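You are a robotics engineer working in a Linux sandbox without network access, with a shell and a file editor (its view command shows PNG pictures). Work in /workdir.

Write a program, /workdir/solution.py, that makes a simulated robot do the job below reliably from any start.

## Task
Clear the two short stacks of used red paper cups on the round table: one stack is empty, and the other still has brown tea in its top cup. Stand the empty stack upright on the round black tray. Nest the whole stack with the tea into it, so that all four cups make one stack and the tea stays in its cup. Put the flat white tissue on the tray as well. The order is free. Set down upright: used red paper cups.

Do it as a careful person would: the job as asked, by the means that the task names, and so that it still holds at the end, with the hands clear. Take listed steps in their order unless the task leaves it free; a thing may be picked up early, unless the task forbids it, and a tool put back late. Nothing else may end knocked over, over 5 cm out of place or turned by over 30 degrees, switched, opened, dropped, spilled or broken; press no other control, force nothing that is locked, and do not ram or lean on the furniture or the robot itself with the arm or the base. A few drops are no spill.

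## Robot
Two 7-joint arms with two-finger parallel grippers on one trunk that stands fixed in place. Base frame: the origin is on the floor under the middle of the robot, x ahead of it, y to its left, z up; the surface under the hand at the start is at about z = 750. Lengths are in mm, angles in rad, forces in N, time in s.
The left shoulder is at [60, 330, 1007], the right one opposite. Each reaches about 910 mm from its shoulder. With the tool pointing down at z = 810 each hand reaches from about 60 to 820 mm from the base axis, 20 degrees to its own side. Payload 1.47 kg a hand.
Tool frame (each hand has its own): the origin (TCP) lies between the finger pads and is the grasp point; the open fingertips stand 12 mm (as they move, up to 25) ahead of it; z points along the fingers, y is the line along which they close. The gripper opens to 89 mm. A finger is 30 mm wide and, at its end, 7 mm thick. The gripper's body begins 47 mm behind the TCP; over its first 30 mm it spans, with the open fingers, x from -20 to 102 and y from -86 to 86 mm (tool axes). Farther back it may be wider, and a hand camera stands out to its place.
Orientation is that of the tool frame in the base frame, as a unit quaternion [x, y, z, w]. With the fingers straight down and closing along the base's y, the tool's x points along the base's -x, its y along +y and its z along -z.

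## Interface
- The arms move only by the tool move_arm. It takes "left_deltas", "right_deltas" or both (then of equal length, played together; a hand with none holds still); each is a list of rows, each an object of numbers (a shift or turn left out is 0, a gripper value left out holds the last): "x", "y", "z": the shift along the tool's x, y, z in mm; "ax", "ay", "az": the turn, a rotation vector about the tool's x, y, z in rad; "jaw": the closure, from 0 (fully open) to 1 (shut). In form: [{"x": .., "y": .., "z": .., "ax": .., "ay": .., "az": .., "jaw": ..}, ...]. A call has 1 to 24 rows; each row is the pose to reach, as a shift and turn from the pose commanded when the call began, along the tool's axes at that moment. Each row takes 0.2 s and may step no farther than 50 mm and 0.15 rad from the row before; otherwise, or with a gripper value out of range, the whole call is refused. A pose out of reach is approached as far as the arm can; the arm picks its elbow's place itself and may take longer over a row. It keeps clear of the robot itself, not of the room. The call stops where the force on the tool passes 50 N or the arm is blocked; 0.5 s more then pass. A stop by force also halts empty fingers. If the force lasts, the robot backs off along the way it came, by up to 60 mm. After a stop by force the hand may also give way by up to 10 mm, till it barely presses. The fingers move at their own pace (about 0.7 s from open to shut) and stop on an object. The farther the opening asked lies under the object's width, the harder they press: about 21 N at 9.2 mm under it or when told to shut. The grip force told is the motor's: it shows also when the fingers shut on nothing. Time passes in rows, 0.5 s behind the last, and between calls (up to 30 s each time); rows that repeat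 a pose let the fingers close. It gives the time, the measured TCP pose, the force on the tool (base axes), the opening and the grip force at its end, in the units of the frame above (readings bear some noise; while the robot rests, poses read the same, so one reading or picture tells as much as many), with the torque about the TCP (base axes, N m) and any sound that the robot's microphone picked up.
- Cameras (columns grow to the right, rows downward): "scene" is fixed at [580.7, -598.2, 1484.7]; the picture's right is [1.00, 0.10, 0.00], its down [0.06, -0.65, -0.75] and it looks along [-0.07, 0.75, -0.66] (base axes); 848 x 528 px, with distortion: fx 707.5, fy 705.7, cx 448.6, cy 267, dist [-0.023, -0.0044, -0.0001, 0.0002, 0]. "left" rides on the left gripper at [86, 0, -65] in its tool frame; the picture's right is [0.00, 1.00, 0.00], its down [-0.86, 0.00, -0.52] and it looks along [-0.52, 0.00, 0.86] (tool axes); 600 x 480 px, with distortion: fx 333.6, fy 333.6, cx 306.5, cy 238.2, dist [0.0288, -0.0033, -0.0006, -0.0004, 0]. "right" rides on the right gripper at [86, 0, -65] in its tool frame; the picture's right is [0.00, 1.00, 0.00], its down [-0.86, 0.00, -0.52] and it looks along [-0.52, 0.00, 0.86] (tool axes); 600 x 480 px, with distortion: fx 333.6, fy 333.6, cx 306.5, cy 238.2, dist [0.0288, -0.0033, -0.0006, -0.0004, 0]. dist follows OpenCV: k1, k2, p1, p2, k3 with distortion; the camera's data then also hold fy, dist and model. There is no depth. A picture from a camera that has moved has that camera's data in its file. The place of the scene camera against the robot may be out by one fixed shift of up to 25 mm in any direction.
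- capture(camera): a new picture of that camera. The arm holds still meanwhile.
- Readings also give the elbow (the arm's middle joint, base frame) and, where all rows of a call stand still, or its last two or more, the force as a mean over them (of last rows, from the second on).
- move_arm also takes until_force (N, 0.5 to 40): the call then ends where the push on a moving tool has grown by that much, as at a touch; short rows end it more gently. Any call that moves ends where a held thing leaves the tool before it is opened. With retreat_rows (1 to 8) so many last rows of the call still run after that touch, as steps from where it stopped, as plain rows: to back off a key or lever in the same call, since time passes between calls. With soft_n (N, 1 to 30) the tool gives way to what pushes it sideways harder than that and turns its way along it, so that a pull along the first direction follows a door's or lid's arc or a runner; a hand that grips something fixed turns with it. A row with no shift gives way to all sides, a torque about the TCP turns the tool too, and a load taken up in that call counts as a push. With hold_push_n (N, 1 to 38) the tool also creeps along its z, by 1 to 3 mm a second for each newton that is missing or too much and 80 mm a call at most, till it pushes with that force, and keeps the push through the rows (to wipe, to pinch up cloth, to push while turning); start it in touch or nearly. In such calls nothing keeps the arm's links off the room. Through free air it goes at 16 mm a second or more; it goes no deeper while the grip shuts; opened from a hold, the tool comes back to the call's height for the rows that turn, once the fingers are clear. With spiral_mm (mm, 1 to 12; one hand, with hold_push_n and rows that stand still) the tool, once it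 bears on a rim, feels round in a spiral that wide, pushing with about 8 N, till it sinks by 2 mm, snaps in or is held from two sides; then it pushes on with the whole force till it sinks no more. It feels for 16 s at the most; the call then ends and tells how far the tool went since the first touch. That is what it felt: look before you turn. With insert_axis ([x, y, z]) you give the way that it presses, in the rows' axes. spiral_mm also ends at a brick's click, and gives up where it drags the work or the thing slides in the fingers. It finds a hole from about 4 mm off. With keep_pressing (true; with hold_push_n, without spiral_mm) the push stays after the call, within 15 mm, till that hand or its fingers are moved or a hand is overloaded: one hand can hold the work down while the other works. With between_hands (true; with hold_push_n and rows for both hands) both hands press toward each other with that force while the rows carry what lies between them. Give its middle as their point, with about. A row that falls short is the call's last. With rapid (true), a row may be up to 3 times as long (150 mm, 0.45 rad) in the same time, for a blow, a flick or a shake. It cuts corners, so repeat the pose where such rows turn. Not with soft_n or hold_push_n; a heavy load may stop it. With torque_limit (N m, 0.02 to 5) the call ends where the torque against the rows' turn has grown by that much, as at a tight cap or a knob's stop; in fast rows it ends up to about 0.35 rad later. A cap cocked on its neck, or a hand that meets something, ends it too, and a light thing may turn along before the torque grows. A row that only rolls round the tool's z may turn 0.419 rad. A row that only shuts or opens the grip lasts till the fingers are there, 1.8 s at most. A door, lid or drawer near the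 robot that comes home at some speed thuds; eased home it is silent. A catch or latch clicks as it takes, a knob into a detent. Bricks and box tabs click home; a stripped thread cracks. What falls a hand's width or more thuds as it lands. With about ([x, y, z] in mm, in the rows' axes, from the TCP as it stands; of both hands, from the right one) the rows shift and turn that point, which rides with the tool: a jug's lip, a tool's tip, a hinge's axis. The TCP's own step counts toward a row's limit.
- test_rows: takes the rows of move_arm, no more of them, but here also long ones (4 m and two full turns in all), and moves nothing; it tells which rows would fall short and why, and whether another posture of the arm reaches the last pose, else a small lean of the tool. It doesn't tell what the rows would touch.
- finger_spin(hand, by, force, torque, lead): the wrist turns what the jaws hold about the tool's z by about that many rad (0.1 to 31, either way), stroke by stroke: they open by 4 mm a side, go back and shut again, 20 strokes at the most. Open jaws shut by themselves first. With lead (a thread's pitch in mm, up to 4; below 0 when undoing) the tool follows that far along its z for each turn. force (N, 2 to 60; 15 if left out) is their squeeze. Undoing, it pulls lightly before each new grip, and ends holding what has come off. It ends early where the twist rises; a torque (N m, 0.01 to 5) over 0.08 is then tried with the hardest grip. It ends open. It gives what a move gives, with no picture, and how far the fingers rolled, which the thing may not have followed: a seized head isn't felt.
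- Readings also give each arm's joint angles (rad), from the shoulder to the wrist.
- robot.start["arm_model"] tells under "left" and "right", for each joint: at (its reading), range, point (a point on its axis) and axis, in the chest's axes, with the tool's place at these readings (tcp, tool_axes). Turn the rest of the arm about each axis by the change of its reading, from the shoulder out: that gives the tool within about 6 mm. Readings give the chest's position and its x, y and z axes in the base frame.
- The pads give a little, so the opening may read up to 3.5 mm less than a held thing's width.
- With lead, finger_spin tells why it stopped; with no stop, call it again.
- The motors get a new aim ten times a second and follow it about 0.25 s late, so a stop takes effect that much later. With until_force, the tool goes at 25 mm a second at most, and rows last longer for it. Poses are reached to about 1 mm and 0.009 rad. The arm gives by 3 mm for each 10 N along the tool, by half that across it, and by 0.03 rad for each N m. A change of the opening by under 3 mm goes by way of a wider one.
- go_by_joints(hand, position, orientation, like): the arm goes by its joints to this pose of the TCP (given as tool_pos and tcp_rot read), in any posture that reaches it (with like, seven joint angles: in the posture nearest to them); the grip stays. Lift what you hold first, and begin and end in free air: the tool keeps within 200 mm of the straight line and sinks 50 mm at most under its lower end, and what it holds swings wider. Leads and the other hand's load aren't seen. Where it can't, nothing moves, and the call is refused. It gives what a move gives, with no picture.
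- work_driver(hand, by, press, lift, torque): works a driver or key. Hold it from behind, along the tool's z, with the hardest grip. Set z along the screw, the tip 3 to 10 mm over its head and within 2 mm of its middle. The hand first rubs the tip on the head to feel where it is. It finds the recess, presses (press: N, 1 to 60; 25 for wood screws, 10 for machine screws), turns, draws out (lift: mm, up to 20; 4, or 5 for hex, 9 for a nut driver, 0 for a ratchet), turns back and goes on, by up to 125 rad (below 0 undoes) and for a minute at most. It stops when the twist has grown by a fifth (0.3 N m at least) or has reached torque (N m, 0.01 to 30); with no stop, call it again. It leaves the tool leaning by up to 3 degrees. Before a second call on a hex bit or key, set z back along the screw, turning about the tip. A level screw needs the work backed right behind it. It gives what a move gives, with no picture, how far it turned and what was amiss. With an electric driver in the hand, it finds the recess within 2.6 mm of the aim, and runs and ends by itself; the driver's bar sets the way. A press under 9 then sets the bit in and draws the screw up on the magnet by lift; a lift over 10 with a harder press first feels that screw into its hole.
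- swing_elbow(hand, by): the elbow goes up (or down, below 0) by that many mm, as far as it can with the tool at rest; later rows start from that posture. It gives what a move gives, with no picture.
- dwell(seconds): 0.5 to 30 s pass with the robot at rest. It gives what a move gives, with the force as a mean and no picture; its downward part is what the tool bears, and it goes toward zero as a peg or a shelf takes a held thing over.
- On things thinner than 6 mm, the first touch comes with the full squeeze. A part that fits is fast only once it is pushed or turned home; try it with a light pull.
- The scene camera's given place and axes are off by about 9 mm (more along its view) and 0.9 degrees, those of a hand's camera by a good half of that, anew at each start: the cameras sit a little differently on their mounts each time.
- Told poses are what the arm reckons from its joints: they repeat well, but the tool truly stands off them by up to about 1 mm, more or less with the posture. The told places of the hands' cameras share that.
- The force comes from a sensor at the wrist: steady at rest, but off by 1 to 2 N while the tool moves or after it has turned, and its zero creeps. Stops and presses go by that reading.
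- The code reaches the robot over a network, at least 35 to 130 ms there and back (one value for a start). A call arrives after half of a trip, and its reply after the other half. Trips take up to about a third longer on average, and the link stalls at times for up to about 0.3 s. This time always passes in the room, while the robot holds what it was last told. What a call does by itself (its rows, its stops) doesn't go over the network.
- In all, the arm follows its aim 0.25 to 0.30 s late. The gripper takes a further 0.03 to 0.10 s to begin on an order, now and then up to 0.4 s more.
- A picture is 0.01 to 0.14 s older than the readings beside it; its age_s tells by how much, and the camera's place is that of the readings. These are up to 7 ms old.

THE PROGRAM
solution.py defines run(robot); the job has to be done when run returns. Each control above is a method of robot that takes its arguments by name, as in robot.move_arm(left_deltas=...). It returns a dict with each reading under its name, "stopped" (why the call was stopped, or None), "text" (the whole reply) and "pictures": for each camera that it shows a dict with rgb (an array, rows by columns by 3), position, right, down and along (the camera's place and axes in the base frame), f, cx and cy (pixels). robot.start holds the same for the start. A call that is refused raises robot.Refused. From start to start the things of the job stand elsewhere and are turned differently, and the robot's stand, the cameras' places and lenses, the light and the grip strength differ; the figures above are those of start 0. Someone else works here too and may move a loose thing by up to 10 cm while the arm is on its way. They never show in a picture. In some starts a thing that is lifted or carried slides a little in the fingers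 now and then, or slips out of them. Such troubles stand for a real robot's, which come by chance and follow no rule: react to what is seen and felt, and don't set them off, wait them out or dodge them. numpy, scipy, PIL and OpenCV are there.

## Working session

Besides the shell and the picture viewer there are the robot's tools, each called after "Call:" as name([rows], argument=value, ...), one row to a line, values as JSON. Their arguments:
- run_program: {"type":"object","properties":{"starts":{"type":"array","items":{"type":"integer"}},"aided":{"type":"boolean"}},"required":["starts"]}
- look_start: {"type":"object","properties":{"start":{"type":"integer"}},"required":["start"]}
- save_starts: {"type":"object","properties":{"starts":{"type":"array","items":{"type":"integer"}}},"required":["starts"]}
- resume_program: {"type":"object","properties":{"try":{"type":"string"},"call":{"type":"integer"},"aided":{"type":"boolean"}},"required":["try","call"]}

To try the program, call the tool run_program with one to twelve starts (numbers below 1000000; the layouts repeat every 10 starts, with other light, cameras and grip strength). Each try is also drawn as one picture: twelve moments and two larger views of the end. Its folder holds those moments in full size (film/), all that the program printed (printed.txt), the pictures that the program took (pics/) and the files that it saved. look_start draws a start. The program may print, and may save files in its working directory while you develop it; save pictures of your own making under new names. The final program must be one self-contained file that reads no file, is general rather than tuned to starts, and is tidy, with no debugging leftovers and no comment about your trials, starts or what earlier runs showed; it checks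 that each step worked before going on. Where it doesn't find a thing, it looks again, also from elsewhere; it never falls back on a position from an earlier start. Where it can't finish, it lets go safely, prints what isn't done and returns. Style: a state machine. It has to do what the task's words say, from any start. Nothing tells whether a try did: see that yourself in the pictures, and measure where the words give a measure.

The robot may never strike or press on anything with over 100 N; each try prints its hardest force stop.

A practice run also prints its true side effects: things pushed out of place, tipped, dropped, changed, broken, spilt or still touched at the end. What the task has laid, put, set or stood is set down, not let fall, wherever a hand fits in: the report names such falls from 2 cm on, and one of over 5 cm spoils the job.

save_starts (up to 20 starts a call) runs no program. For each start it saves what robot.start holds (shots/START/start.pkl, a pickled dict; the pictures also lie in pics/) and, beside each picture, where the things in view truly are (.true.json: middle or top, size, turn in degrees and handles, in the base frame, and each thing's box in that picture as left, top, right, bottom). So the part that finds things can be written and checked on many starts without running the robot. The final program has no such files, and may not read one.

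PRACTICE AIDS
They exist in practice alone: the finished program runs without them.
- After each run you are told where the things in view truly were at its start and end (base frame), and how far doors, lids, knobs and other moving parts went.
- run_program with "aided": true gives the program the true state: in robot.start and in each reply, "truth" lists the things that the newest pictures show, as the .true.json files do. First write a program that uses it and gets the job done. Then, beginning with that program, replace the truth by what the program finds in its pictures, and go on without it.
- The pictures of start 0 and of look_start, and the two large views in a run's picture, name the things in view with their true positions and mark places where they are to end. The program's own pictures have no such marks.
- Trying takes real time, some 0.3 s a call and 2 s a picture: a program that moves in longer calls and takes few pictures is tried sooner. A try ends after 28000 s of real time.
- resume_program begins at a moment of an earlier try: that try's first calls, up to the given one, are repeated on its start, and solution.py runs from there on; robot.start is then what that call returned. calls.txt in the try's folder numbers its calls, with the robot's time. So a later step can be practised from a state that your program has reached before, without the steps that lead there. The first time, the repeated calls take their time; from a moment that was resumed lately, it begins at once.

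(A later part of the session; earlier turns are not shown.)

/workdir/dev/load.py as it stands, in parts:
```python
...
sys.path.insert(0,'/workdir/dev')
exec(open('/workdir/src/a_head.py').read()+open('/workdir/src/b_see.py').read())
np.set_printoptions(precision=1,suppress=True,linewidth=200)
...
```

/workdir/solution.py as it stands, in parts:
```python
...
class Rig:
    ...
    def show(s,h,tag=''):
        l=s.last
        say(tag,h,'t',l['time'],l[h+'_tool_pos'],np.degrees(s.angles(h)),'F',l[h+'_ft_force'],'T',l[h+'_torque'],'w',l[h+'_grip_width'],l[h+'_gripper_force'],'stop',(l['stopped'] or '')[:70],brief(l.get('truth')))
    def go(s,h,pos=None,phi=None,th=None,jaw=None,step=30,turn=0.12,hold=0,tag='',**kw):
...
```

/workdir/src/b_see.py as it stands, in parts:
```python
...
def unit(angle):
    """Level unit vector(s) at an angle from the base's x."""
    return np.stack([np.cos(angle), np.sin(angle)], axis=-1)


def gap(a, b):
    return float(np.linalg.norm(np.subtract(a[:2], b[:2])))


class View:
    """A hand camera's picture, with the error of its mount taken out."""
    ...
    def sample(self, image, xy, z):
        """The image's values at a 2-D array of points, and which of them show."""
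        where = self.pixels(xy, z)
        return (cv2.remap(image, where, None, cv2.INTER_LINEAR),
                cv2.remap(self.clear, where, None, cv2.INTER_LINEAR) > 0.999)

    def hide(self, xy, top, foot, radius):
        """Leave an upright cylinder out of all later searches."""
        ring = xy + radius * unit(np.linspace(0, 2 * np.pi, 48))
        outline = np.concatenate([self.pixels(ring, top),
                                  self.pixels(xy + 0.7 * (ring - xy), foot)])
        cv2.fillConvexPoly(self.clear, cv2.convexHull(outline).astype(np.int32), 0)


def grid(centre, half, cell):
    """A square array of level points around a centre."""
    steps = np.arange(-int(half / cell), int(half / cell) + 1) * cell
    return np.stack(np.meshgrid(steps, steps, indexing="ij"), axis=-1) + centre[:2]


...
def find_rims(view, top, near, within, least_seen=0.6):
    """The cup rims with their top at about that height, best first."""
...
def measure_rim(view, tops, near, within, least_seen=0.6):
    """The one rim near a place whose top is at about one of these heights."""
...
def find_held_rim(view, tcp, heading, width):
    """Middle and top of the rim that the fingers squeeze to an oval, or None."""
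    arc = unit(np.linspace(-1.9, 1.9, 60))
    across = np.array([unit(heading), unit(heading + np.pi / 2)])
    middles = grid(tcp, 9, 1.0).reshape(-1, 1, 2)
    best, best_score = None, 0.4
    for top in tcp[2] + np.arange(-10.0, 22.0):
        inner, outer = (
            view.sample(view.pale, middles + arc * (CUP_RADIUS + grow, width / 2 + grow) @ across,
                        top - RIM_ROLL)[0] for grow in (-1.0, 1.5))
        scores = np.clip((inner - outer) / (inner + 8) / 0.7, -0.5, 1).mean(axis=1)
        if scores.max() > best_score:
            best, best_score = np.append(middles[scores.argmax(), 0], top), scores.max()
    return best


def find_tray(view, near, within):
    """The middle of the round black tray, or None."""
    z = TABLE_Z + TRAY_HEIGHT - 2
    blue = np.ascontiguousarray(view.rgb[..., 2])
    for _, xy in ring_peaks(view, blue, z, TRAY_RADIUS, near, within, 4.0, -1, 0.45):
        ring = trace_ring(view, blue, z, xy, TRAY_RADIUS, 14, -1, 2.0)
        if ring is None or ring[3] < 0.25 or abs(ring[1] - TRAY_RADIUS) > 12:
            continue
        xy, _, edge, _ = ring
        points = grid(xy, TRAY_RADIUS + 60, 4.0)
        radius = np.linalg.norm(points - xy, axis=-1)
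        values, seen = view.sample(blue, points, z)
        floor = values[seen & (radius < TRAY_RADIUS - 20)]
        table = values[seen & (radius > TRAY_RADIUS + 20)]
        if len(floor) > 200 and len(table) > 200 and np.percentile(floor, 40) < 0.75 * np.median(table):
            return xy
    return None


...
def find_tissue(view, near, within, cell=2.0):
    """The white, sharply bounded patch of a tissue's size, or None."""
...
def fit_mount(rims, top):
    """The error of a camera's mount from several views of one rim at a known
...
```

```bash
cd /workdir; cat > src/a_head.py <<'E'
"""Clear two stacks of paper cups and a tissue onto a round tray.

A state machine surveys the table with the hand cameras, does the next open
step (tissue, empty stack, stack with the tea) and surveys again, so each step
is checked by sight and a failed one is taken up from what is then seen.

Lengths are in mm, angles in rad, forces in N. A hand's pose is its TCP, a
heading and a tilt: the fingers lean from straight down toward the heading and
close level, across it. The hand's camera then rides ahead and looks down.
"""
from dataclasses import dataclass
from enum import Enum, auto

import cv2
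import numpy as np
from scipy import ndimage
from scipy.optimize import least_squares
from scipy.spatial.transform import Rotation

deg = np.radians

# The things.
TABLE_Z, TABLE_NEAR_EDGE = 750.0, 200.0
TRAY_RADIUS, TRAY_HEIGHT, TRAY_FLOOR = 175.0, 24.0, 4.0
TRAY_STANDING_ROOM = 120.0      # a cup this near the middle stands wholly on the flat floor
CUP_RADIUS, CUP_HEIGHT, NEST_PITCH, RIM_ROLL = 41.5, 108.0, 7.0, 1.7
TEA_BROWN = 1.24                # red over green in the depth of a cup that holds tea
TISSUE_SIDE, TISSUE_HANG = 190.0, 135.0

# The robot.
SHOULDER_X, SHOULDER_Y = 60.0, 330.0
OPEN = 89.0
GRIPPER_BODY_ROW = 0.9          # below this share of a picture the gripper itself may show
SAFE_Z = 960.0                  # an empty hand passes over everything at this height
# Poses of the left hand (x, y, z, heading, tilt); the right hand's are mirrored.
PARK = (330, 400, 1100, deg(-10), deg(25))
LOOKOUTS = ((400, 160, 1120, deg(-20), deg(25)), (620, 80, 1090, deg(-25), deg(35)),
            (420, 380, 1120, deg(0), deg(25)), (380, -20, 1120, deg(-40), deg(25)),
            (700, 280, 1090, deg(-5), deg(35)))
# What hangs low enough to meet a stack, as discs (ahead, aside, radius) from the TCP.
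FINGERS = ((0, 58, 22), (0, -58, 22))
GRIPPER = ((-20, 45, 50), (-20, -45, 50), (65, 0, 55))

# Handling cups.
CUP_TILT, CUP_REACH = deg(25), 760.0
GRIP_DEPTH, GRIP_WIDTH, EASED_WIDTH = 13.0, 74.0, 81.0
HOVER, LIFT = 35.0, 42.0        # the TCP over a rim for the last look; the lift for carrying
FINGERTIP_DROP = 21.0           # the TCP over a rim that the holding fingers' tips rest on
MOST_SLIDE = 8.0

# Handling the tissue.
PINCH_WIDTHS, PINCH_REACH = (45.0, 55.0, 38.0), 690.0
LAY_TILT, LAY_REACH, LAY_HEIGHT = deg(35), 825.0, 41.0

MOST_SETBACKS = 12
E
python - <<'E'
s=open('/workdir/src/b_see.py').read()
s=s.replace("width / 2 + grow) @ across","width / 2 - 1 + grow) @ across")
s=s.replace('''def find_tray(view, near, within):''','''def find_tray(view, near, within, least_seen=0.45):''')
s=s.replace("near, within, 4.0, -1, 0.45):","near, within, 4.0, -1, least_seen):")
s=s.replace("ring[3] < 0.25 or abs","ring[3] < 0.55 * least_seen or abs")
open('/workdir/src/b_see.py','w').write(s)
E
cat > src/c_move.py <<'E'


# ------------------------------------------------------------------ moving

class Setback(Exception):
    """A step did not work."""


def tool_axes(heading, tilt):
    ahead = unit(heading)
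    x = np.append(np.cos(tilt) * ahead, np.sin(tilt))
    z = np.append(np.sin(tilt) * ahead, -np.cos(tilt))
    return np.column_stack([x, np.cross(z, x), z])


def jaw_for(width):
    return float(np.clip(1 - width / OPEN, 0, 1))


class Hand:
    """One arm with its gripper and camera."""

    def __init__(self, robot, name):
        self.robot, self.name = robot, name
        self.side = 1 if name == "left" else -1
        self.shoulder = np.array([SHOULDER_X, self.side * SHOULDER_Y])
        self.mount, self.calibrated = np.zeros(6), False
        self.read(robot.start)

    def read(self, reply):
        self.pos = np.array(reply[f"{self.name}_tool_pos"], float)
        self.axes = Rotation.from_quat(reply[f"{self.name}_tcp_rot"]).as_matrix()
        self.width = reply[f"{self.name}_grip_width"]
        self.squeeze = reply[f"{self.name}_gripper_force"]
        self.tilt = np.arctan2(self.axes[2, 0], -self.axes[2, 2])
        self.heading = np.arctan2(self.axes[0, 1], -self.axes[1, 1])
        if self.side * self.heading > deg(120):     # each wrist winds inward only
            self.heading -= self.side * 2 * np.pi

    def bearing(self, xy):
        """The heading from the shoulder to a place."""
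        return float(np.arctan2(xy[1] - self.shoulder[1], xy[0] - self.shoulder[0]))

    def within(self, xy, reach):
        """The nearest place to xy that is no farther than that from the shoulder."""
        return self.shoulder + min(gap(xy, self.shoulder), reach) * unit(self.bearing(xy))

    def look(self):
        return View(self.robot.capture(camera=self.name)["pictures"][self.name], self.mount)

    def play(self, rows, **options):
        """Run rows. True if they ended at a touch that was asked for."""
        reply = self.robot.move_arm(**{f"{self.name}_deltas": rows}, **options)
        self.read(reply)
        stopped = reply["stopped"]
        if stopped and not ("until_force" in options and "changed" in stopped):
            raise Setback(stopped)
        return bool(stopped)

    def move(self, xy=None, z=None, heading=None, tilt=None, step=30.0, width=None, touch=None):
        """Go straight to a pose, by so many mm a row; what is left out stays.
        True if a push of `touch` N ended the move."""
        start = np.array([*self.pos, self.heading, self.tilt])
        goal = np.array([*(start[:2] if xy is None else xy[:2])] + [
            old if new is None else new for old, new in zip(start[2:], (z, heading, tilt))])
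        way = goal - start
        count = int(np.ceil(max(1, np.linalg.norm(way[:3]) / step, np.linalg.norm(way[3:]) / 0.12)))
        poses = np.linspace(start, goal, count + 1)[1:]
        options = {} if touch is None else {"until_force": touch}
        for part in np.array_split(poses, int(np.ceil(count / 24))):
            rows = []
            for pose in part:
                shift = (pose[:3] - self.pos) @ self.axes
                turn = Rotation.from_matrix(self.axes.T @ tool_axes(*pose[3:])).as_rotvec()
                rows.append(dict(zip(("x", "y", "z", "ax", "ay", "az"), map(float, (*shift, *turn)))))
                if width is not None:
                    rows[-1]["jaw"] = jaw_for(width)
            if self.play(rows, **options):
                return True
            if np.linalg.norm(self.pos - part[-1, :3]) > 10:
                raise Setback(f"the {self.name} hand fell short of its aim")
        return False

    def grip(self, width):
        self.play([{"jaw": jaw_for(width)}] * 2)

    def pinch(self, push):
        """Shut the fingers while they bear on a surface."""
        widths = np.append(np.linspace(self.width, 0, 6)[1:], (0, 0))
        self.play([{"jaw": jaw_for(width)} for width in widths], hold_push_n=push)

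    def lower(self, touch_z, slack):
        """Sink gently to a touch that is due at that height of the TCP."""
        xy = self.pos[:2]
        for z, step, push in ((touch_z + slack + 4, 8.0, 3.0), (touch_z - slack, 2.5, 2.0)):
            if self.pos[2] > z and self.move(xy, z, step=step, touch=push):
                if self.pos[2] < touch_z + slack:
                    return
                if self.move(xy, z, step=2.5, touch=push):
                    if self.pos[2] < touch_z + slack:
                        return
                    raise Setback("something is in the way below the hand")
        raise Setback("nothing was felt where the hand should have come down")

    def rise(self):
        if self.pos[2] < SAFE_Z - 5:
            self.move(z=SAFE_Z, step=18.0)

    def travel(self, xy, z, heading, tilt, width=OPEN):
        """Take the empty hand over everything to a pose no lower than SAFE_Z."""
        self.rise()
        self.move(xy, z, heading, tilt, step=40.0, width=width)

    def station(self, x, y, z, heading, tilt):
        self.travel((x, self.side * y), z, self.side * heading, tilt)

    def park(self):
        if gap(self.pos, (PARK[0], self.side * PARK[1])) > 20:
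            self.station(*PARK)


def clear_heading(hand, xy, parts, stacks):
    """The heading nearest to the arm's own that keeps these parts off the stacks."""
    def room(heading):
        across = np.array([unit(heading), unit(heading + np.pi / 2)])
        return min([gap(xy + np.dot(part[:2], across), stack.xy) - part[2] - CUP_RADIUS
                    for part in parts for stack in stacks] + [35.0])

    turns = sorted(deg(np.arange(-60, 61, 10)), key=abs)
    heading = max((hand.bearing(xy) + turn for turn in turns), key=room)
    if room(heading) < 4:
        raise Setback("a stack leaves the hand no room")
    return heading


def clear_route(hand, goal, stacks, clearance):
    """Level waypoints from the hand to a goal, around the stacks."""
    start = hand.pos[:2]

    def free(a, b):
        line = np.linspace(a, b, 40)
        return all(np.linalg.norm(line - stack.xy, axis=1).min() + 3
                   > min(clearance, gap(stack.xy, start), gap(stack.xy, goal)) for stack in stacks)

    if free(start, goal):
        return [goal]
    corners = grid((start + goal) / 2, 260, 20).reshape(-1, 2)
    for corner in sorted(corners, key=lambda c: gap(start, c) + gap(c, goal)):
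        if (corner[0] > TABLE_NEAR_EDGE + 100 and gap(corner, hand.shoulder) < CUP_REACH
                and free(start, corner) and free(corner, goal)):
            return [corner, goal]
    raise Setback("the stacks leave no way to the tray")
E
cat > src/d_job.py <<'E'


# ----------------------------------------------------------------- the job

class State(Enum):
    SURVEY = auto()
    PICK_TISSUE = auto()
    LAY_TISSUE = auto()
    CALIBRATE = auto()
    PICK_STACK = auto()
    STAND_STACK = auto()
    NEST_STACK = auto()
    CHECK_PILE = auto()
    RECOVER = auto()
    DONE = auto()
    GIVE_UP = auto()


@dataclass(eq=False)
class Stack:
    xy: np.ndarray
    tea: bool
    slant: float        # how far from the side it was seen


class Job:
    """One method per state; each gives the next state or raises a Setback."""

    def __init__(self, robot):
        self.robot = robot
        self.hands = [Hand(robot, "left"), Hand(robot, "right")]
        self.hand = self.hands[0]
        self.tray, self.tissue, self.stacks = None, None, []
        self.load = None    # the stack to move next
        self.base = None    # the empty stack that stands on the tray
        self.held = None    # "tissue" or "stack"
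        self.trail = []     # the poses that the held thing came by
        self.piled = False
        self.pinches = self.regrips = self.setbacks = 0

    def run(self):
        state = State.SURVEY
        while state not in (State.DONE, State.GIVE_UP):
            try:
                state = getattr(self, state.name.lower())()
            except (Setback, self.robot.Refused) as why:
                print(f"{state.name}: {why}")
                self.setbacks += 1
                state = State.RECOVER if self.setbacks <= MOST_SETBACKS + 3 else State.GIVE_UP
        for hand in self.hands:
            try:
                hand.park()
            except (Setback, self.robot.Refused) as why:
                print(f"Parking: {why}")
        print("Done." if state is State.DONE else "Not done: " + "; ".join(self.open_steps()) + ".")

    # What is known.

    def on_tray(self, xy):
        return self.tray is not None and gap(xy, self.tray) < TRAY_STANDING_ROOM

    def tissue_laid(self):
        if self.tray is None or self.tissue is None:
            return False
        spread = np.linalg.norm(self.tissue.points - self.tray, axis=1)
        return np.percentile(spread, 98) < TRAY_RADIUS - 5

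    def floor(self, xy):
        return TABLE_Z + (TRAY_FLOOR if self.on_tray(xy) else 0)

    def top(self, stack, cups=2):
        return self.floor(stack.xy) + CUP_HEIGHT + (cups - 1) * NEST_PITCH

    def open_steps(self):
        steps = {"the tissue is not seen on the tray": self.tissue_laid(),
                 "no stack is seen standing on the tray": any(self.on_tray(s.xy) for s in self.stacks),
                 "the four cups are not seen as one stack with the tea on top": self.piled}
        return [step for step, done in steps.items() if not done]

    def note(self, view):
        """Add what a picture from high up shows to what is known."""
        for rim in find_rims(view, TABLE_Z + CUP_HEIGHT + 2 * NEST_PITCH, view.eye, 330):
            if rim.xy[0] > TABLE_NEAR_EDGE:
                seen = Stack(rim.xy, rim.brown > TEA_BROWN, gap(rim.xy, view.eye))
                same = [stack for stack in self.stacks if gap(stack.xy, seen.xy) < 60]
                self.stacks = [stack for stack in self.stacks if stack not in same]
                self.stacks.append(min(same + [seen], key=lambda stack: stack.slant))
        for stack in self.stacks:
            view.hide(stack.xy, self.top(stack, 3), TABLE_Z, CUP_RADIUS + 8)
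        tray = find_tray(view, view.eye, 330)
        if tray is not None:
            self.tray = tray
        tissue = None if tray is None else find_tissue(view, tray, TRAY_RADIUS)
        if tissue is None and self.tissue is None:
            tissue = find_tissue(view, view.eye, 330)
            tissue = tissue if tissue is not None and tissue.whole else None
        self.tissue = tissue or self.tissue

    def confirm_stacks(self, view):
        """Every stack that a picture should show is still in its place."""
        for stack in self.stacks:
            ring = stack.xy + CUP_RADIUS * unit(np.linspace(0, 2 * np.pi, 40))
            if view.sample(view.pale, ring[None], self.top(stack))[1].all():
                if measure_rim(view, self.top(stack) + np.array([-7, 0, 7, 14]), stack.xy, 24, 0.45) is None:
                    raise Setback("a stack is no longer where it was seen")

    # Choices.

    def use(self, hand):
        for other in self.hands:
            if other is not hand:
                other.park()
        self.hand = hand
        return hand

    def hand_for(self, source, goal, goal_reach):
        """The hand that reaches both places; of two that do, one with a
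        calibrated camera, else the one with fewer stacks on its side."""
        def cost(hand):
            beyond = (max(0, gap(hand.shoulder, source) - PINCH_REACH)
                      + max(0, gap(hand.shoulder, goal) - goal_reach))
            in_way = sum(hand.side * (stack.xy[1] - source[1]) > 20 for stack in self.stacks)
            return beyond, not hand.calibrated, in_way
        return min(self.hands, key=cost)

    def cup_hand(self, stack):
        if self.base is not None:
            return self.hand_for(stack.xy, self.base.xy, CUP_REACH)
        return self.hand_for(stack.xy, self.tray, CUP_REACH + 80)

    def tissue_spot(self):
        """Where the tissue goes: on the tray, away from where the cups go."""
        cups = next((stack.xy for stack in self.stacks if self.on_tray(stack.xy)), None)
        if cups is None:
            cups = self.cup_hand(min(self.stacks, key=lambda stack: stack.tea)).shoulder
        return self.tray + 30 * (self.tray - cups) / max(gap(self.tray, cups), 1)

    def standing_spot(self, hand):
        """Where the stack goes: on the tray's floor, off the tissue, near the arm."""
        def merit(xy):
            room = np.linalg.norm(self.tissue.points - xy, axis=1).min()
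            reach = gap(xy, hand.shoulder)
            return min(room, 55) - 0.1 * reach - 5 * max(0, reach - CUP_REACH)
        spots = grid(self.tray, TRAY_STANDING_ROOM, 5).reshape(-1, 2)
        return max((xy for xy in spots if gap(xy, self.tray) < TRAY_STANDING_ROOM - 15), key=merit)

    # Handling.

    def carry(self, xy=None, z=None, heading=None, tilt=None, step=20.0):
        """Move with a held thing, and keep the way back."""
        hand = self.hand
        self.trail.append((hand.pos[:2], hand.pos[2], hand.heading, hand.tilt))
        hand.move(xy, z, heading, tilt, step)

    def carry_around(self, goal, heading, tilt, clearance):
        hand = self.hand
        others = [stack for stack in self.stacks if self.held == "tissue" or stack is not self.load]
        z = hand.pos[2]
        for xy in clear_route(hand, goal, others, clearance):
            share = gap(hand.pos, xy) / max(gap(hand.pos, xy) + gap(xy, goal), 1e-6)
            self.carry(xy, z, hand.heading + share * (heading - hand.heading),
                       hand.tilt + share * (tilt - hand.tilt))

    def holding(self):
        if self.held == "tissue":
            return self.hand.width > 0.3
        return self.held == "stack" and self.hand.squeeze > 1.0 and self.hand.width > GRIP_WIDTH - 6

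    def check_hold(self):
        """A picture with the held stack left out, and its top rim from the TCP."""
        hand = self.hand
        view = hand.look()
        rim = find_held_rim(view, hand.pos, hand.heading, hand.width) if self.holding() else None
        if rim is None:
            raise Setback("the stack is not in the fingers")
        view.hide(rim[:2], rim[2], rim[2] - CUP_HEIGHT, CUP_RADIUS + 4)
        return view, rim - hand.pos

    def let_go(self):
        """Open by degrees, so that the thing settles, and draw the fingers out."""
        hand = self.hand
        if self.held == "stack":
            hand.grip(EASED_WIDTH)
            hand.grip(OPEN)
        elif self.held == "tissue":
            hand.grip(40)
            back = hand.pos - 45 * hand.axes[:, 2]
            hand.move(back, back[2], step=10.0)
        self.held, self.trail = None, []
        hand.rise()

    # The states.

    def survey(self):
        """Look from one place after another till all is found; choose the next step."""
        former_tray = self.tray
        self.tray, self.tissue, self.stacks = None, None, []
        for hand in sorted(self.hands, key=lambda hand: hand is not self.hand):
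            self.use(hand)
            for count, lookout in enumerate(LOOKOUTS):
                if count == 1 and former_tray is not None:
                    bearing = hand.bearing(former_tray)
                    hand.travel(hand.within(former_tray - 60 * unit(bearing), 740), 1080, bearing, deg(35))
                else:
                    hand.station(*lookout)
                self.note(hand.look())
                teas = [stack for stack in self.stacks if stack.tea]
                if (count > 0 and self.tray is not None and self.tissue is not None and len(teas) == 1
                        and (len(self.stacks) > 1 or self.on_tray(teas[0].xy) or self.piled)):
                    return self.next_step(teas[0])
        raise Setback("the tray, the tissue and the stacks are not all to be seen")

    def next_step(self, tea):
        empties = [stack for stack in self.stacks if stack is not tea]
        self.base = next((stack for stack in empties if self.on_tray(stack.xy)), None)
        self.load = next((stack for stack in empties if stack is not self.base), tea)
        if not self.tissue_laid():
            return State.PICK_TISSUE
        if not empties and self.on_tray(tea.xy):
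            return State.CHECK_PILE
        return State.PICK_STACK if self.use(self.cup_hand(self.load)).calibrated else State.CALIBRATE

    def pick_tissue(self):
        spot = self.tissue.middle
        hand = self.use(self.hand_for(spot, self.tray, LAY_REACH + 50))
        heading = clear_heading(hand, spot, GRIPPER, self.stacks)
        width = PINCH_WIDTHS[self.pinches % len(PINCH_WIDTHS)]
        hand.travel(spot - 30 * unit(heading), SAFE_Z + 20, heading, deg(20), width)
        for z in (TABLE_Z + 105, TABLE_Z + 60):
            view = hand.look()
            for stack in self.stacks:
                view.hide(stack.xy, self.top(stack), TABLE_Z, CUP_RADIUS + 8)
            tissue = find_tissue(view, spot, 30)
            if tissue is None:
                raise Setback("the tissue is no longer where it was seen")
            spot = tissue.middle if tissue.whole else spot
            hand.move(spot, z, heading, 0.0)
        hand.lower(self.floor(spot) + 24, 16)
        self.pinches += 1
        hand.pinch(3.5)
        self.held = "tissue"
        hand.move(z=TABLE_Z + LAY_HEIGHT, step=10.0)
        self.carry(z=TABLE_Z + TRAY_HEIGHT + TISSUE_HANG + 11, step=15.0)
        if not self.holding():
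            raise Setback("the tissue is not in the fingers")
        return State.LAY_TISSUE

    def lay_tissue(self):
        hand = self.hand
        for _ in range(3):
            spot = self.tissue_spot()
            heading = clear_heading(hand, spot, GRIPPER, self.stacks)
            aim = hand.within(spot - 12 * unit(heading), LAY_REACH)
            self.carry_around(aim, heading, LAY_TILT, TISSUE_HANG + 25)
            former, tray = self.tray, find_tray(hand.look(), self.tray, 130, 0.3)
            if tray is None or not self.holding():
                raise Setback("the tray is not below the hand" if tray is None else "the tissue slipped out")
            self.tray = tray
            if gap(former, tray) < 15:
                hand.move(z=TABLE_Z + TRAY_FLOOR + LAY_HEIGHT, step=12.0)
                self.let_go()
                return State.SURVEY
        raise Setback("the tray does not stay in its place")

    def calibrate(self):
        """Learn how the hand's camera sits from several views of the next stack's rim."""
        hand, stack = self.hand, self.load
        top, rims = self.top(stack, 4 if self.piled else 2), []
        hand.rise()
        for height, turn in ((220, 30), (120, -55), (60, -55), (60, 15)):
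            hand.move(stack.xy, top + height, hand.bearing(stack.xy) + hand.side * deg(turn), CUP_TILT)
            rim = measure_rim(hand.look(), top + np.arange(-12, 13, 6), stack.xy, 30)
            if rim is None:
                raise Setback("a stack is no longer where it was seen")
            rims.append(rim)
        mount, worst = fit_mount(rims, top)
        if worst > 1.5 or np.linalg.norm(mount[:3]) > 16:
            raise Setback("the views of the stack disagree")
        hand.mount, hand.calibrated = mount, True
        return State.PICK_STACK

    def pick_stack(self):
        hand, stack = self.hand, self.load
        heading = clear_heading(hand, stack.xy, FINGERS, [s for s in self.stacks if s is not stack])
        hand.travel(stack.xy, SAFE_Z + 30, heading, CUP_TILT)
        tops = self.top(stack) + NEST_PITCH * np.arange(-1, 3)
        for count in range(4):
            view = hand.look()
            self.confirm_stacks(view)
            rim = measure_rim(view, tops, stack.xy, 24)
            if rim is None or (rim.brown > TEA_BROWN) != stack.tea:
                raise Setback("the stack below the hand is not the one that was seen")
            stack.xy, top = rim.free[:2], tops[np.abs(tops - rim.free[2]).argmin()]
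            if count > 0 and gap(hand.pos, stack.xy) < 2.5:
                break
            hand.move(stack.xy, top + HOVER, heading, CUP_TILT, step=20.0)
        if hand.move(stack.xy, top - GRIP_DEPTH, heading, CUP_TILT, step=8.0, touch=3.0):
            raise Setback("a finger met the stack on its way down")
        hand.grip(GRIP_WIDTH)
        self.held, self.load_height = "stack", top - self.floor(stack.xy)
        if not self.holding():
            raise Setback("the fingers did not close on the stack")
        hand.move(stack.xy, top - GRIP_DEPTH + LIFT, step=11.0)
        slide = GRIP_DEPTH - self.check_hold()[1][2]
        if slide > MOST_SLIDE and self.regrips < 3:
            self.regrips += 1
            raise Setback(f"the stack slid by {slide:.0f} mm in the fingers")
        return State.STAND_STACK if self.base is None else State.NEST_STACK

    def stand_stack(self):
        hand = self.hand
        spot = self.standing_spot(hand)
        self.carry_around(spot, hand.bearing(spot), CUP_TILT, 2 * CUP_RADIUS + 15)
        view, held = self.check_hold()
        tray = find_tray(view, self.tray, 130, 0.25)
        if tray is None or gap(tray, hand.pos + held) > TRAY_STANDING_ROOM - 3:
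            raise Setback("the tray's floor is not below the stack")
        hand.lower(TABLE_Z + TRAY_FLOOR + self.load_height - held[2], 9)
        self.let_go()
        return State.SURVEY

    def nest_stack(self):
        hand, base = self.hand, self.base
        heading = hand.bearing(base.xy)
        tops = self.top(base) + NEST_PITCH * np.arange(-1, 2)
        z = self.top(base) + self.load_height + 14
        self.carry(z=z, step=15.0)
        self.carry(base.xy - 90 * unit(heading), z, heading, CUP_TILT)
        view, held = self.check_hold()
        rim = measure_rim(view, tops, base.xy, 20, 0.45)
        if rim is None or rim.brown > TEA_BROWN:
            raise Setback("the empty stack is no longer where it was seen")
        top = tops[np.abs(tops - rim.free[2]).argmin()]
        aim, z = rim.free[:2] - held[:2], top + self.load_height - held[2] + 22
        self.carry(aim, z, heading, CUP_TILT, step=15.0)
        self.carry(aim, z, heading, CUP_TILT)
        hand.lower(top + FINGERTIP_DROP, 9)
        self.let_go()
        return State.SURVEY

    def check_pile(self):
        """Count the cups of the one stack by its height."""
        pile = self.load
        hand = self.use(min(self.hands, key=lambda hand: (not hand.calibrated, hand is not self.hand)))
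        hand.travel(hand.within(pile.xy, CUP_REACH), SAFE_Z + 20, hand.bearing(pile.xy), CUP_TILT)
        rim = measure_rim(hand.look(), self.top(pile) + NEST_PITCH * np.arange(0, 6), pile.xy, 24)
        self.piled = (rim is not None and rim.brown > TEA_BROWN
                      and abs(rim.free[2] - self.top(pile, 4)) < 0.6 * NEST_PITCH)
        if not self.piled:
            raise Setback("the stack on the tray is not four nested cups with the tea on top")
        return State.DONE

    def recover(self):
        """Take a held thing back the way it came, set it down and start over."""
        hand = self.hand
        if self.holding():
            while self.trail:
                hand.move(*self.trail.pop(), step=15.0)
            if self.held == "stack":
                hand.move(z=TABLE_Z + CUP_HEIGHT - GRIP_DEPTH - 5, step=3.0, touch=2.0)
        self.let_go()
        return State.SURVEY if self.setbacks < MOST_SETBACKS else State.GIVE_UP


def run(robot):
    Job(robot).run()
E
cat > dev/wrap.py <<'E'


# ---- development wrapper
import pickle as _pk, time as _time
_LOG=open('log.txt','w')
np.set_printoptions(precision=1,suppress=True,linewidth=200)
_T=[None];_N=[0];_ST=['']
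def _say(*a): print(*a,file=_LOG);_LOG.flush()
def _brief(t):
    if not t: return ''
    if isinstance(t,dict): t=t['things']
    s=''
    for o in t:
        k={'used paper cup':'low','used tissue':'tis','paper cup of cold tea':'tea','lipstick-stained paper cup':'emp','round tray':'tray'}.get(o['name'])
        if k and 'centre' in o: s+=' %s%s%s'%(k,[int(v) for v in o['centre']],('/%d'%o['tilt'] if o.get('tilt') else ''))
    return s.replace(', ',',')
_read=Hand.read
def _r(s,rep):
    _read(s,rep);_T[0]=rep.get('truth')
    _say('  ',s.name[0],rep['time'],s.pos,np.degrees([s.heading,s.tilt]),'w',s.width,s.squeeze,'Fz',rep[s.name+'_ft_force'][2],(rep.get('stopped') or '')[:90].replace('the force on the tool changed by as much as was asked','touch'),'SOUND '+rep['text'][rep['text'].find('sound'):][:60] if 'sound' in rep.get('text','') else '',_brief(_T[0]))
Hand.read=_r
def _look(s):
    rep=s.robot.capture(camera=s.name);p=dict(rep['pictures'][s.name]);v=View(p,s.mount);rgb=p.pop('rgb');_N[0]+=1
    _pk.dump(dict(pic=p,png=cv2.imencode('.png',rgb)[1],truth=rep.get('truth'),cam=s.name,pose=(s.pos,s.axes),width=s.width,mount=s.mount,heading=s.heading),open('v%02d_%s.pkl'%(_N[0],_ST[0]),'wb'))
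    _say('   look',_N[0]);return v
Hand.look=_look
def _wrap(n):
    f=getattr(Job,n)
    def g(s):
        _ST[0]=n;_say(n.upper())
        try: r=f(s)
        except Exception as e: _say('!!',repr(e));raise
        if n=='survey': _say('  => tray',s.tray,'tissue',s.tissue.middle,len(s.tissue.points)*4,'r98',np.percentile(np.linalg.norm(s.tissue.points-s.tray,axis=1),98).round(),[(k.xy,k.tea) for k in s.stacks])
        return r
    setattr(Job,n,g)
for _n in State:
    if hasattr(Job,_n.name.lower()): _wrap(_n.name.lower())
def _spy(n,show):
    f=globals()[n]
    def g(*a,**k):
        r=f(*a,**k);_say('     ',n,None if r is None else show(r,a));return r
    globals()[n]=g
_spy('measure_rim',lambda r,a:'%s s%.2f b%.2f'%(r.free,r.score,r.brown))
_spy('find_held_rim',lambda r,a:r-a[1])
_spy('find_tray',lambda r,a:r)
_spy('find_tissue',lambda r,a:(r.middle,len(r.points)*4,bool(r.whole)))
_spy('fit_mount',lambda r,a:(r[0][:3],np.degrees(r[0][3:]),round(r[1],2)))
E
cat > dev/build.sh <<'E'
#!/bin/bash
cd /workdir
cat src/a_head.py src/b_see.py src/c_move.py src/d_job.py > solution.py
[ "$1" = dev ] && cat dev/wrap.py >> solution.py
python -m py_compile solution.py && wc -l solution.py
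E
chmod +x dev/build.sh; dev/build.sh dev
```

```text
904 solution.py
```

Call:
run_program(starts=[0,8], aided=true)

```text
start 0: the program ran to its end; ended at 494 s after 283 calls; force stops 0; side effects: none; picture: runs/009_start0/film.png
truly, at the start (base frame, mm): used paper cup middle [420.0, -46.0, 804.0], turned 15.0 degrees; round tray middle [753.0, 113.0, 762.0], turned -6.0 degrees; used paper cup middle [413.0, 52.0, 804.0], turned 120.0 degrees; cup a top [420.0, -46.0, 764.0], turned -90.0 degrees; used tissue middle [365.0, 246.0, 750.0], its own corners [[270.0, 341.0, 750.0], [270.0, 151.0, 750.0], [460.0, 151.0, 750.0], [460.0, 341.0, 750.0]], 100% lying open; lipstick-stained paper cup middle [420.0, -46.0, 811.0], turned -90.0 degrees; paper cup of cold tea middle [413.0, 52.0, 811.0], turned -90.0 degrees
truly, at the end (base frame, mm): used paper cup middle [422.0, -41.0, 804.0], turned 20.0 degrees; round tray middle [753.0, 113.0, 762.0], turned -6.0 degrees; used paper cup middle [413.0, 52.0, 804.0], turned 120.0 degrees; cup a top [422.0, -41.0, 764.0], turned -85.0 degrees; used tissue middle [788.0, 113.0, 769.0], its own corners [[702.0, 125.0, 754.0], [777.0, 64.0, 756.0], [881.0, 125.0, 754.0], [805.0, 143.0, 762.0]], 40% lying open
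STAND_STACK: the tray's floor is not below the stack
STAND_STACK: the tray's floor is not below the stack
STAND_STACK: the tray's floor is not below the stack
STAND_STACK: the tray's floor is not below the stack
STAND_STACK: the tray's floor is not below the stack
STAND_STACK: the tray's floor is not below the stack
STAND_STACK: the tray's floor is not below the stack
STAND_STACK: the tray's floor is not below the stack
STAND_STACK: the tray's floor is not below the stack
STAND_STACK: the tray's floor is not below the stack
STAND_STACK: the tray's floor is not below the stack
STAND_STACK: the tray's floor is not below the stack
Not done: no stack is seen standing on the tray; the four cups are not seen as one stack with the tea on top.

start 8: the program ran to its end; ended at 440 s after 268 calls; force stops 0; side effects: none; picture: runs/009_start8/film.png
truly, at the start (base frame, mm): used paper cup middle [470.0, 4.0, 804.0], turned 15.0 degrees; round tray middle [762.0, -100.0, 762.0], turned -165.0 degrees; used paper cup middle [463.0, 102.0, 804.0], turned 120.0 degrees; cup a top [470.0, 4.0, 764.0], turned -90.0 degrees; used tissue middle [415.0, 296.0, 750.0], its own corners [[320.0, 391.0, 750.0], [320.0, 201.0, 750.0], [510.0, 201.0, 750.0], [510.0, 391.0, 750.0]], 100% lying open; paper cup of cold tea middle [463.0, 102.0, 811.0], turned -90.0 degrees; lipstick-stained paper cup middle [470.0, 4.0, 811.0], turned -90.0 degrees
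truly, at the end (base frame, mm): used paper cup middle [547.0, -23.0, 804.0], turned -12.0 degrees; round tray middle [762.0, -100.0, 762.0], turned -165.0 degrees; used paper cup middle [463.0, 102.0, 804.0], turned 120.0 degrees; cup a top [547.0, -23.0, 764.0], turned -117.0 degrees; used tissue middle [785.0, -114.0, 767.0], its own corners [[746.0, -79.0, 763.0], [725.0, -144.0, 766.0], [883.0, -145.0, 764.0], [883.0, -120.0, 755.0]], 38% lying open
CALIBRATE: the views of the stack disagree
STAND_STACK: the tray's floor is not below the stack
STAND_STACK: the tray's floor is not below the stack
RECOVER: stopped in row 15 (right hand): the held thing left the tool; the commanded pose is now the measured one
STAND_STACK: the tray's floor is not below the stack
STAND_STACK: stopped in row 6 (right hand): the held thing left the tool; the commanded pose is now the measured one
PICK_STACK: stopped in row 4 (right hand): the held thing left the tool; the commanded pose is now the measured one
STAND_STACK: the tray's floor is not below the stack
STAND_STACK: the tray's floor is not below the stack
STAND_STACK: the tray's floor is not below the stack
STAND_STACK: the tray's floor is not below the stack
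STAND_STACK: the tray's floor is not below the stack
Not done: no stack is seen standing on the tray; the four cups are not seen as one stack with the tea on top.
```

```bash
cd /workdir; head -82 runs/009_start0/log.txt | sed -E 's/ low\[[^]]*\](\/[0-9]+)?//g; s/array//g' | cut -c1-190; grep -B3 -A6 'left the tool' runs/009_start8/log.txt | sed -E 's/ tis\[[^]]*\]//; s/ tray\[[^]]*\]//' | cut -c1-200; grep -B22 'disagree' runs/009_start8/log.txt | sed -E 's/ low\[[^]]*\](\/[0-9]+)?//g; s/array//g'| cut -c1-170
```

```text
   l 0.0 [ 416.6  201.7 1058.6] [-180.    0.] w 88.9 0.1 Fz 0.0    tray[753,113,762] tis[365,246,750] emp[420,-46,811] tea[413,52,811]
   r 0.0 [ 382.8  -79.7 1081. ] [180.1  -0. ] w 88.9 0.1 Fz 0.0    tray[753,113,762] tis[365,246,750] emp[420,-46,811] tea[413,52,811]
SURVEY
   r 3.2 [ 356.3 -239.5 1089.9] [95.1 12.8] w 88.9 0.1 Fz -0.4    tray[753,113,762] tis[365,246,750] tea[413,52,811] emp[420,-46,811]
   r 6.5 [ 330.1 -400.3 1101.3] [10.  24.9] w 88.9 0.0 Fz -0.5    tray[753,113,762] tis[365,246,750] tea[413,52,811] emp[420,-46,811]
   l 12.0 [ 399.9  159.6 1120.2] [-20.   24.9] w 88.9 0.0 Fz -5.1    tray[753,113,762] tis[365,246,750] tea[413,52,811] emp[420,-46,811]
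   look 1
      find_tray None
      find_tissue (([366.2, 249.8]), 35856, True)
   l 15.0 [ 619.8   80.6 1091.1] [-24.8  35.1] w 88.9 0.0 Fz -4.5    tray[753,113,762] tis[365,246,750] tea[413,52,811] emp[420,-46,811]
   look 2
      find_tray [758.2 116.4]
      find_tissue None
  => tray [758.2 116.4] tissue [366.2 249.8] 35856 r98 515.0 [(([413.9,  57.6]), True), (([420.2, -37.8]), False)]
PICK_TISSUE
   l 18.6 [338.  258.  979.9] [-15.  20.] w 45.1 0.1 Fz -5.0    tray[753,113,762] tis[365,246,750] tea[413,52,811] emp[420,-46,811]
   look 3
      find_tissue (([364.2, 249.8]), 35672, True)
   l 21.2 [363.7 249.4 854.6] [-14.5  -0. ] w 45.1 0.0 Fz -4.7    tray[753,113,762] tis[365,246,750] tea[413,52,811] emp[420,-46,811]
   look 4
      find_tissue (([368.2, 247.8]), 32688, False)
   l 22.6 [363.9 249.8 809.3] [-14.5  -0. ] w 45.1 0.1 Fz -4.2    tray[753,113,762] tis[365,246,750] tea[413,52,811] emp[420,-46,811]
   l 23.9 [364.2 250.3 794.2] [-14.5  -0. ] w 45.1 0.0 Fz 0.1    tray[753,113,762] tis[365,246,750] tea[413,52,811] emp[420,-46,811]
   l 26.4 [364.4 249.5 774.7] [-14.5   0.2] w 45.1 0.3 Fz 0.4 stopped in row 10 (left hand): touch; the    tray[753,113,762] tis[366,245,750] tea[413,52,811] emp[420,-46,811]
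   l 34.5 [364.1 249.2 775.7] [-14.9  -0.1] w 2.1 16.4 Fz 3.5    tray[753,113,762] tis[364,243,755] tea[413,52,811] emp[420,-46,811]
   l 35.5 [363.3 249.2 790.9] [-14.9  -0.1] w 2.1 16.1 Fz -0.5    tray[753,113,762] tis[363,243,758] tea[413,52,811] emp[420,-46,811]
   l 38.0 [363.3 249.5 919.8] [-14.9  -0. ] w 2.1 15.8 Fz -0.6    tray[753,113,762] tis[366,247,859] tea[413,52,811] emp[420,-46,811]
LAY_TISSUE
   l 43.1 [773.2 136.5 920.5] [-15.1  35.1] w 2.1 15.8 Fz -0.4    tray[753,113,762] tis[795,131,865] tea[413,52,811] emp[420,-46,811]
   look 5
      find_tray [751.4 116.8]
   l 46.1 [772.8 137.6 794.2] [-15.2  35.2] w 2.1 16.1 Fz -0.8    tray[753,113,762] tis[790,121,768] tea[413,52,811] emp[420,-46,811]
   l 47.5 [772.7 137.1 794.1] [-15.2  35.2] w 39.9 0.0 Fz -0.9    tray[753,113,762] tis[788,113,769] tea[413,52,811] emp[420,-46,811]
   l 49.3 [747.3 143.6 831.1] [-15.1  35.2] w 39.9 0.1 Fz -0.8    tray[753,113,762] tis[788,113,769] tea[413,52,811] emp[420,-46,811]
   l 51.6 [747.8 144.1 959.8] [-15.1  34.7] w 39.9 0.0 Fz -0.7    tray[753,113,762] tis[788,113,769] tea[413,52,811] emp[420,-46,811]
SURVEY
   l 54.3 [ 399.7  160.4 1118.9] [-20.1  25.6] w 88.9 0.1 Fz -0.3    tray[753,113,762] tis[788,113,769] tea[413,52,811] emp[420,-46,811]
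   look 6
      find_tray None
      find_tissue None
   l 57.2 [ 693.9  135.3 1077.6] [-17.1  34.4] w 88.9 0.1 Fz -1.5    tray[753,113,762] tis[788,113,769] tea[413,52,811] emp[420,-46,811]
   look 7
      find_tray [758.  115.8]
      find_tissue (([790. , 113.8]), 14592, True)
   l 61.4 [ 331.1  399.1 1099.4] [-10.2  25.4] w 88.9 0.0 Fz -1.0    tray[753,113,762] tis[788,113,769]
  => tray [758.  115.8] tissue [790.  113.8] 14592 r98 120.0 [(([413.8,  57.7]), True), (([420.2, -39.5]), False)]
CALIBRATE
   r 64.6 [ 420.   -38.6 1085.7] [ 9.1 24.9] w 88.9 0.2 Fz -0.1    tray[753,113,762] tis[788,113,769] emp[420,-46,811] tea[413,52,811]
   look 8
      measure_rim [427.3 -48.1 874.1] s0.99 b1.02
   r 68.3 [419.8 -40.3 984.1] [93.8 24.8] w 88.9 0.0 Fz -0.2    tray[753,113,762] tis[788,113,769] emp[420,-46,811] tea[413,52,811]
   look 9
      measure_rim [421.7 -39.8 874.9] s1.00 b1.02
   r 69.6 [420.2 -39.4 925.7] [94.  25.2] w 88.9 0.0 Fz -0.2    tray[753,113,762] tis[788,113,769] emp[420,-46,811] tea[413,52,811]
   look 10
      measure_rim [421.3 -40.  874.9] s0.99 b1.02
   r 72.6 [420.7 -39.7 924.1] [23.6 25. ] w 88.9 0.1 Fz -0.4    tray[753,113,762] tis[788,113,769] emp[420,-46,811] tea[413,52,811]
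   look 11
      measure_rim [426.3 -45.1 874.5] s0.85 b1.00
      fit_mount (([-0.5,  4.5, 10.1]), ([-0.2, -0.4, -0. ]), 0.19)
PICK_STACK
   r 73.9 [420.6 -39.1 960.4] [23.9 25.1] w 88.9 0.1 Fz -0.2    tray[753,113,762] tis[788,113,769] emp[420,-46,811] tea[413,52,811]
   r 76.4 [420.8 -39.5 990.7] [78.9 24.8] w 88.9 0.0 Fz -0.3    tray[753,113,762] tis[788,113,769] emp[420,-46,811] tea[413,52,811]
   look 12
      measure_rim [413.9  51.5 865.3] s1.00 b1.60
      measure_rim [420.2 -46.2 865.5] s0.99 b1.02
      measure_rim [420.2 -46.2 865.5] s0.99 b1.02
   r 78.4 [419.1 -46.2 899.3] [78.8 25.2] w 88.9 0.0 Fz -0.4    tray[753,113,762] tis[788,113,769] emp[420,-46,811] tea[413,52,811]
   look 13
      measure_rim [420.  -46.3 865.4] s0.99 b1.03
      measure_rim [420.  -46.3 865.4] s0.99 b1.03
   r 81.2 [420.1 -45.8 852.1] [78.9 25. ] w 88.9 0.1 Fz 0.1    tray[753,113,762] tis[788,113,769] emp[420,-46,811] tea[413,52,811]
   r 82.4 [420.7 -46.4 853.5] [78.9 25. ] w 77.3 6.3 Fz 3.4    tray[753,113,762] tis[788,113,769] emp[421,-46,811] tea[413,52,811]
   r 83.8 [419.6 -46.1 892.1] [78.8 25. ] w 75.6 3.3 Fz -0.5    tray[753,113,762] tis[788,113,769] emp[420,-46,849] tea[413,52,811]
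   look 14
      find_held_rim [ 1.  1. 12.]
STAND_STACK
   r 87.6 [673.6  56.1 892.6] [32.4 25.1] w 75.6 2.7 Fz 0.3    tray[753,113,762] tis[788,113,769] emp[675,56,850] tea[413,52,811]
   look 15
      find_held_rim [ 1.  0. 11.]
      find_tray None
!! Setback("the tray's floor is not below the stack")
      find_tray None
!! Setback("the tray's floor is not below the stack")
RECOVER
   r 159.5 [472.1   3.6 892.3] [78.7 25.5] w 74.0 0.1 Fz -0.2 stopped in row 15 (right hand): the held thing left the tool; the commanded pose is now th   low[471,5,804] low[463,102,804] emp[472,5,811
!! Setback('stopped in row 15 (right hand): the held thing left the tool; the commanded pose is now the measured one')
RECOVER
   r 160.7 [472.1   3.6 892.3] [78.7 25.5] w 81.0 0.1 Fz -0.2    low[471,5,804] low[463,102,804] emp[472,5,811] tea[463,102,811]
   r 161.9 [472.1   3.6 892.3] [78.7 25.5] w 88.8 0.1 Fz -0.2    low[471,5,804] low[463,102,804] emp[472,5,811] tea[463,102,811]
   r 163.3 [471.6   3.  960.2] [78.7 25.5] w 88.8 0.0 Fz -0.5    low[471,5,804] low[463,102,804] emp[472,5,811] tea[463,102,811]
SURVEY
   r 165.7 [ 400.6 -160.3 1119.7] [19.8 25.2] w 88.8 0.0 Fz -0.8    low[471,5,804] low[463,102,804] emp[472,5,811] tea[463,102,811]
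--
   look 46
      find_held_rim [ 1.  2. 11.]
STAND_STACK
   r 226.3 [554.8 -10.5 892.8] [64.7 25.1] w 74.4 0.2 Fz -0.1 stopped in row 6 (right hand): the held thing left the tool; the commanded pose is now the   low[542,-9,804] low[463,102,804] emp[543,-9,8
!! Setback('stopped in row 6 (right hand): the held thing left the tool; the commanded pose is now the measured one')
RECOVER
   r 227.3 [554.  -11.4 892.3] [65.1 25. ] w 81.0 0.1 Fz -0.4    low[542,-9,804] low[463,102,804] emp[543,-9,811] tea[463,102,811]
   r 228.6 [554.  -11.4 892.3] [65.1 25.1] w 88.8 0.0 Fz -0.3    low[542,-9,804] low[463,102,804] emp[543,-9,811] tea[463,102,811]
   r 229.9 [553.7 -11.1 960.7] [65.1 25.2] w 88.8 0.0 Fz -0.3    low[542,-9,804] low[463,102,804] emp[543,-9,811] tea[463,102,811]
SURVEY
   r 232.1 [ 400.4 -159.1 1119.8] [19.8 25.2] w 88.8 0.0 Fz -0.5    low[542,-9,804] low[463,102,804] emp[543,-9,811] tea[463,102,811]
--
      measure_rim [542.6  -9.4 866.6] s0.74 b0.94
   r 249.7 [542.6  -9.6 851.6] [-16.6  25.3] w 88.8 0.0 Fz 0.0    low[542,-9,804] low[463,102,804] emp[543,-9,811] tea[463,102,811]
   r 251.4 [542.2  -8.9 853.8] [-16.3  25.4] w 75.1 5.3 Fz 2.6    low[542,-10,804] low[463,102,804] emp[543,-10,811] tea[463,102,811]
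   r 253.8 [542.8  -9.8 892.4] [-16.4  25.1] w 73.6 0.1 Fz -0.4 stopped in row 4 (right hand): the held thing left the tool; the commanded pose is now the   low[543,-12,804] low[463,102,804] emp[543,-
!! Setback('stopped in row 4 (right hand): the held thing left the tool; the commanded pose is now the measured one')
RECOVER
   r 255.0 [542.8  -9.8 892.5] [-16.4  25.1] w 80.7 0.0 Fz -0.4    low[543,-12,804] low[463,102,804] emp[543,-12,811] tea[463,102,811]
   r 256.2 [542.8  -9.9 892.4] [-16.4  25.1] w 88.8 0.0 Fz -0.5    low[543,-12,804] low[463,102,804] emp[543,-12,811] tea[463,102,811]
   r 257.6 [542.9 -10.2 959.5] [-16.4  25.2] w 88.4 0.0 Fz -0.3    low[543,-12,804] low[463,102,804] emp[543,-12,811] tea[463,102,811]
SURVEY
   r 259.8 [ 399.8 -160.3 1119.5] [19.8 24.9] w 88.4 0.1 Fz -0.2    low[543,-12,804] low[463,102,804] emp[543,-12,811] tea[463,102,811]
      find_tray None
      find_tissue None
   l 63.0 [ 691.1  -57.5 1080.9] [-31.5  34.7] w 88.8 0.0 Fz -0.1    tray[762,-100,762] tis[785,-114,767] emp[470,4,811] tea[463,102,811]
   look 7
      find_tray [ 768.7 -103.4]
      find_tissue (([ 788.7, -121.4]), 13144, True)
   l 67.6 [ 330.4  400.1 1099.7] [-10.2  25.3] w 88.8 0.1 Fz -0.2    tray[762,-100,762] tis[785,-114,767]
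  => tray [ 768.7 -103.4] tissue [ 788.7 -121.4] 13144 r98 110.0 [(([466.2, 102.2]), True), (([473.7,   7.1]), False)]
CALIBRATE
   r 71.3 [ 473.8    8.2 1085.4] [ 9.  24.9] w 88.8 0.0 Fz -1.7    tray[762,-100,762] tis[785,-114,767] emp[470,4,811] tea[463,102,811]
   look 8
      measure_rim [467.9   5.6 881.5] s0.99 b1.04
   r 74.7 [473.9   6.5 984.5] [94.3 25.2] w 88.8 0.2 Fz -0.9    tray[762,-100,762] tis[785,-114,767] emp[470,4,811] tea[463,102,811]
   look 9
      measure_rim [468.5   0.5 880.4] s0.99 b1.02
   r 76.1 [473.1   7.1 925.4] [94.2 24.9] w 88.8 0.1 Fz -0.8    tray[762,-100,762] tis[785,-114,767] emp[470,4,811] tea[463,102,811]
   look 10
      measure_rim [469.2   0.1 880.7] s0.97 b1.01
   r 79.0 [473.5   6.9 924.6] [24.1 25. ] w 88.8 0.0 Fz -1.7    tray[762,-100,762] tis[785,-114,767] emp[470,4,811] tea[463,102,811]
   look 11
      measure_rim [466.7   4.1 881.2] s0.98 b1.03
      fit_mount (([ 1.5, -5.5, 15.4]), ([-0.2,  0.2,  0. ]), 0.29)
!! Setback('the views of the stack disagree')
```

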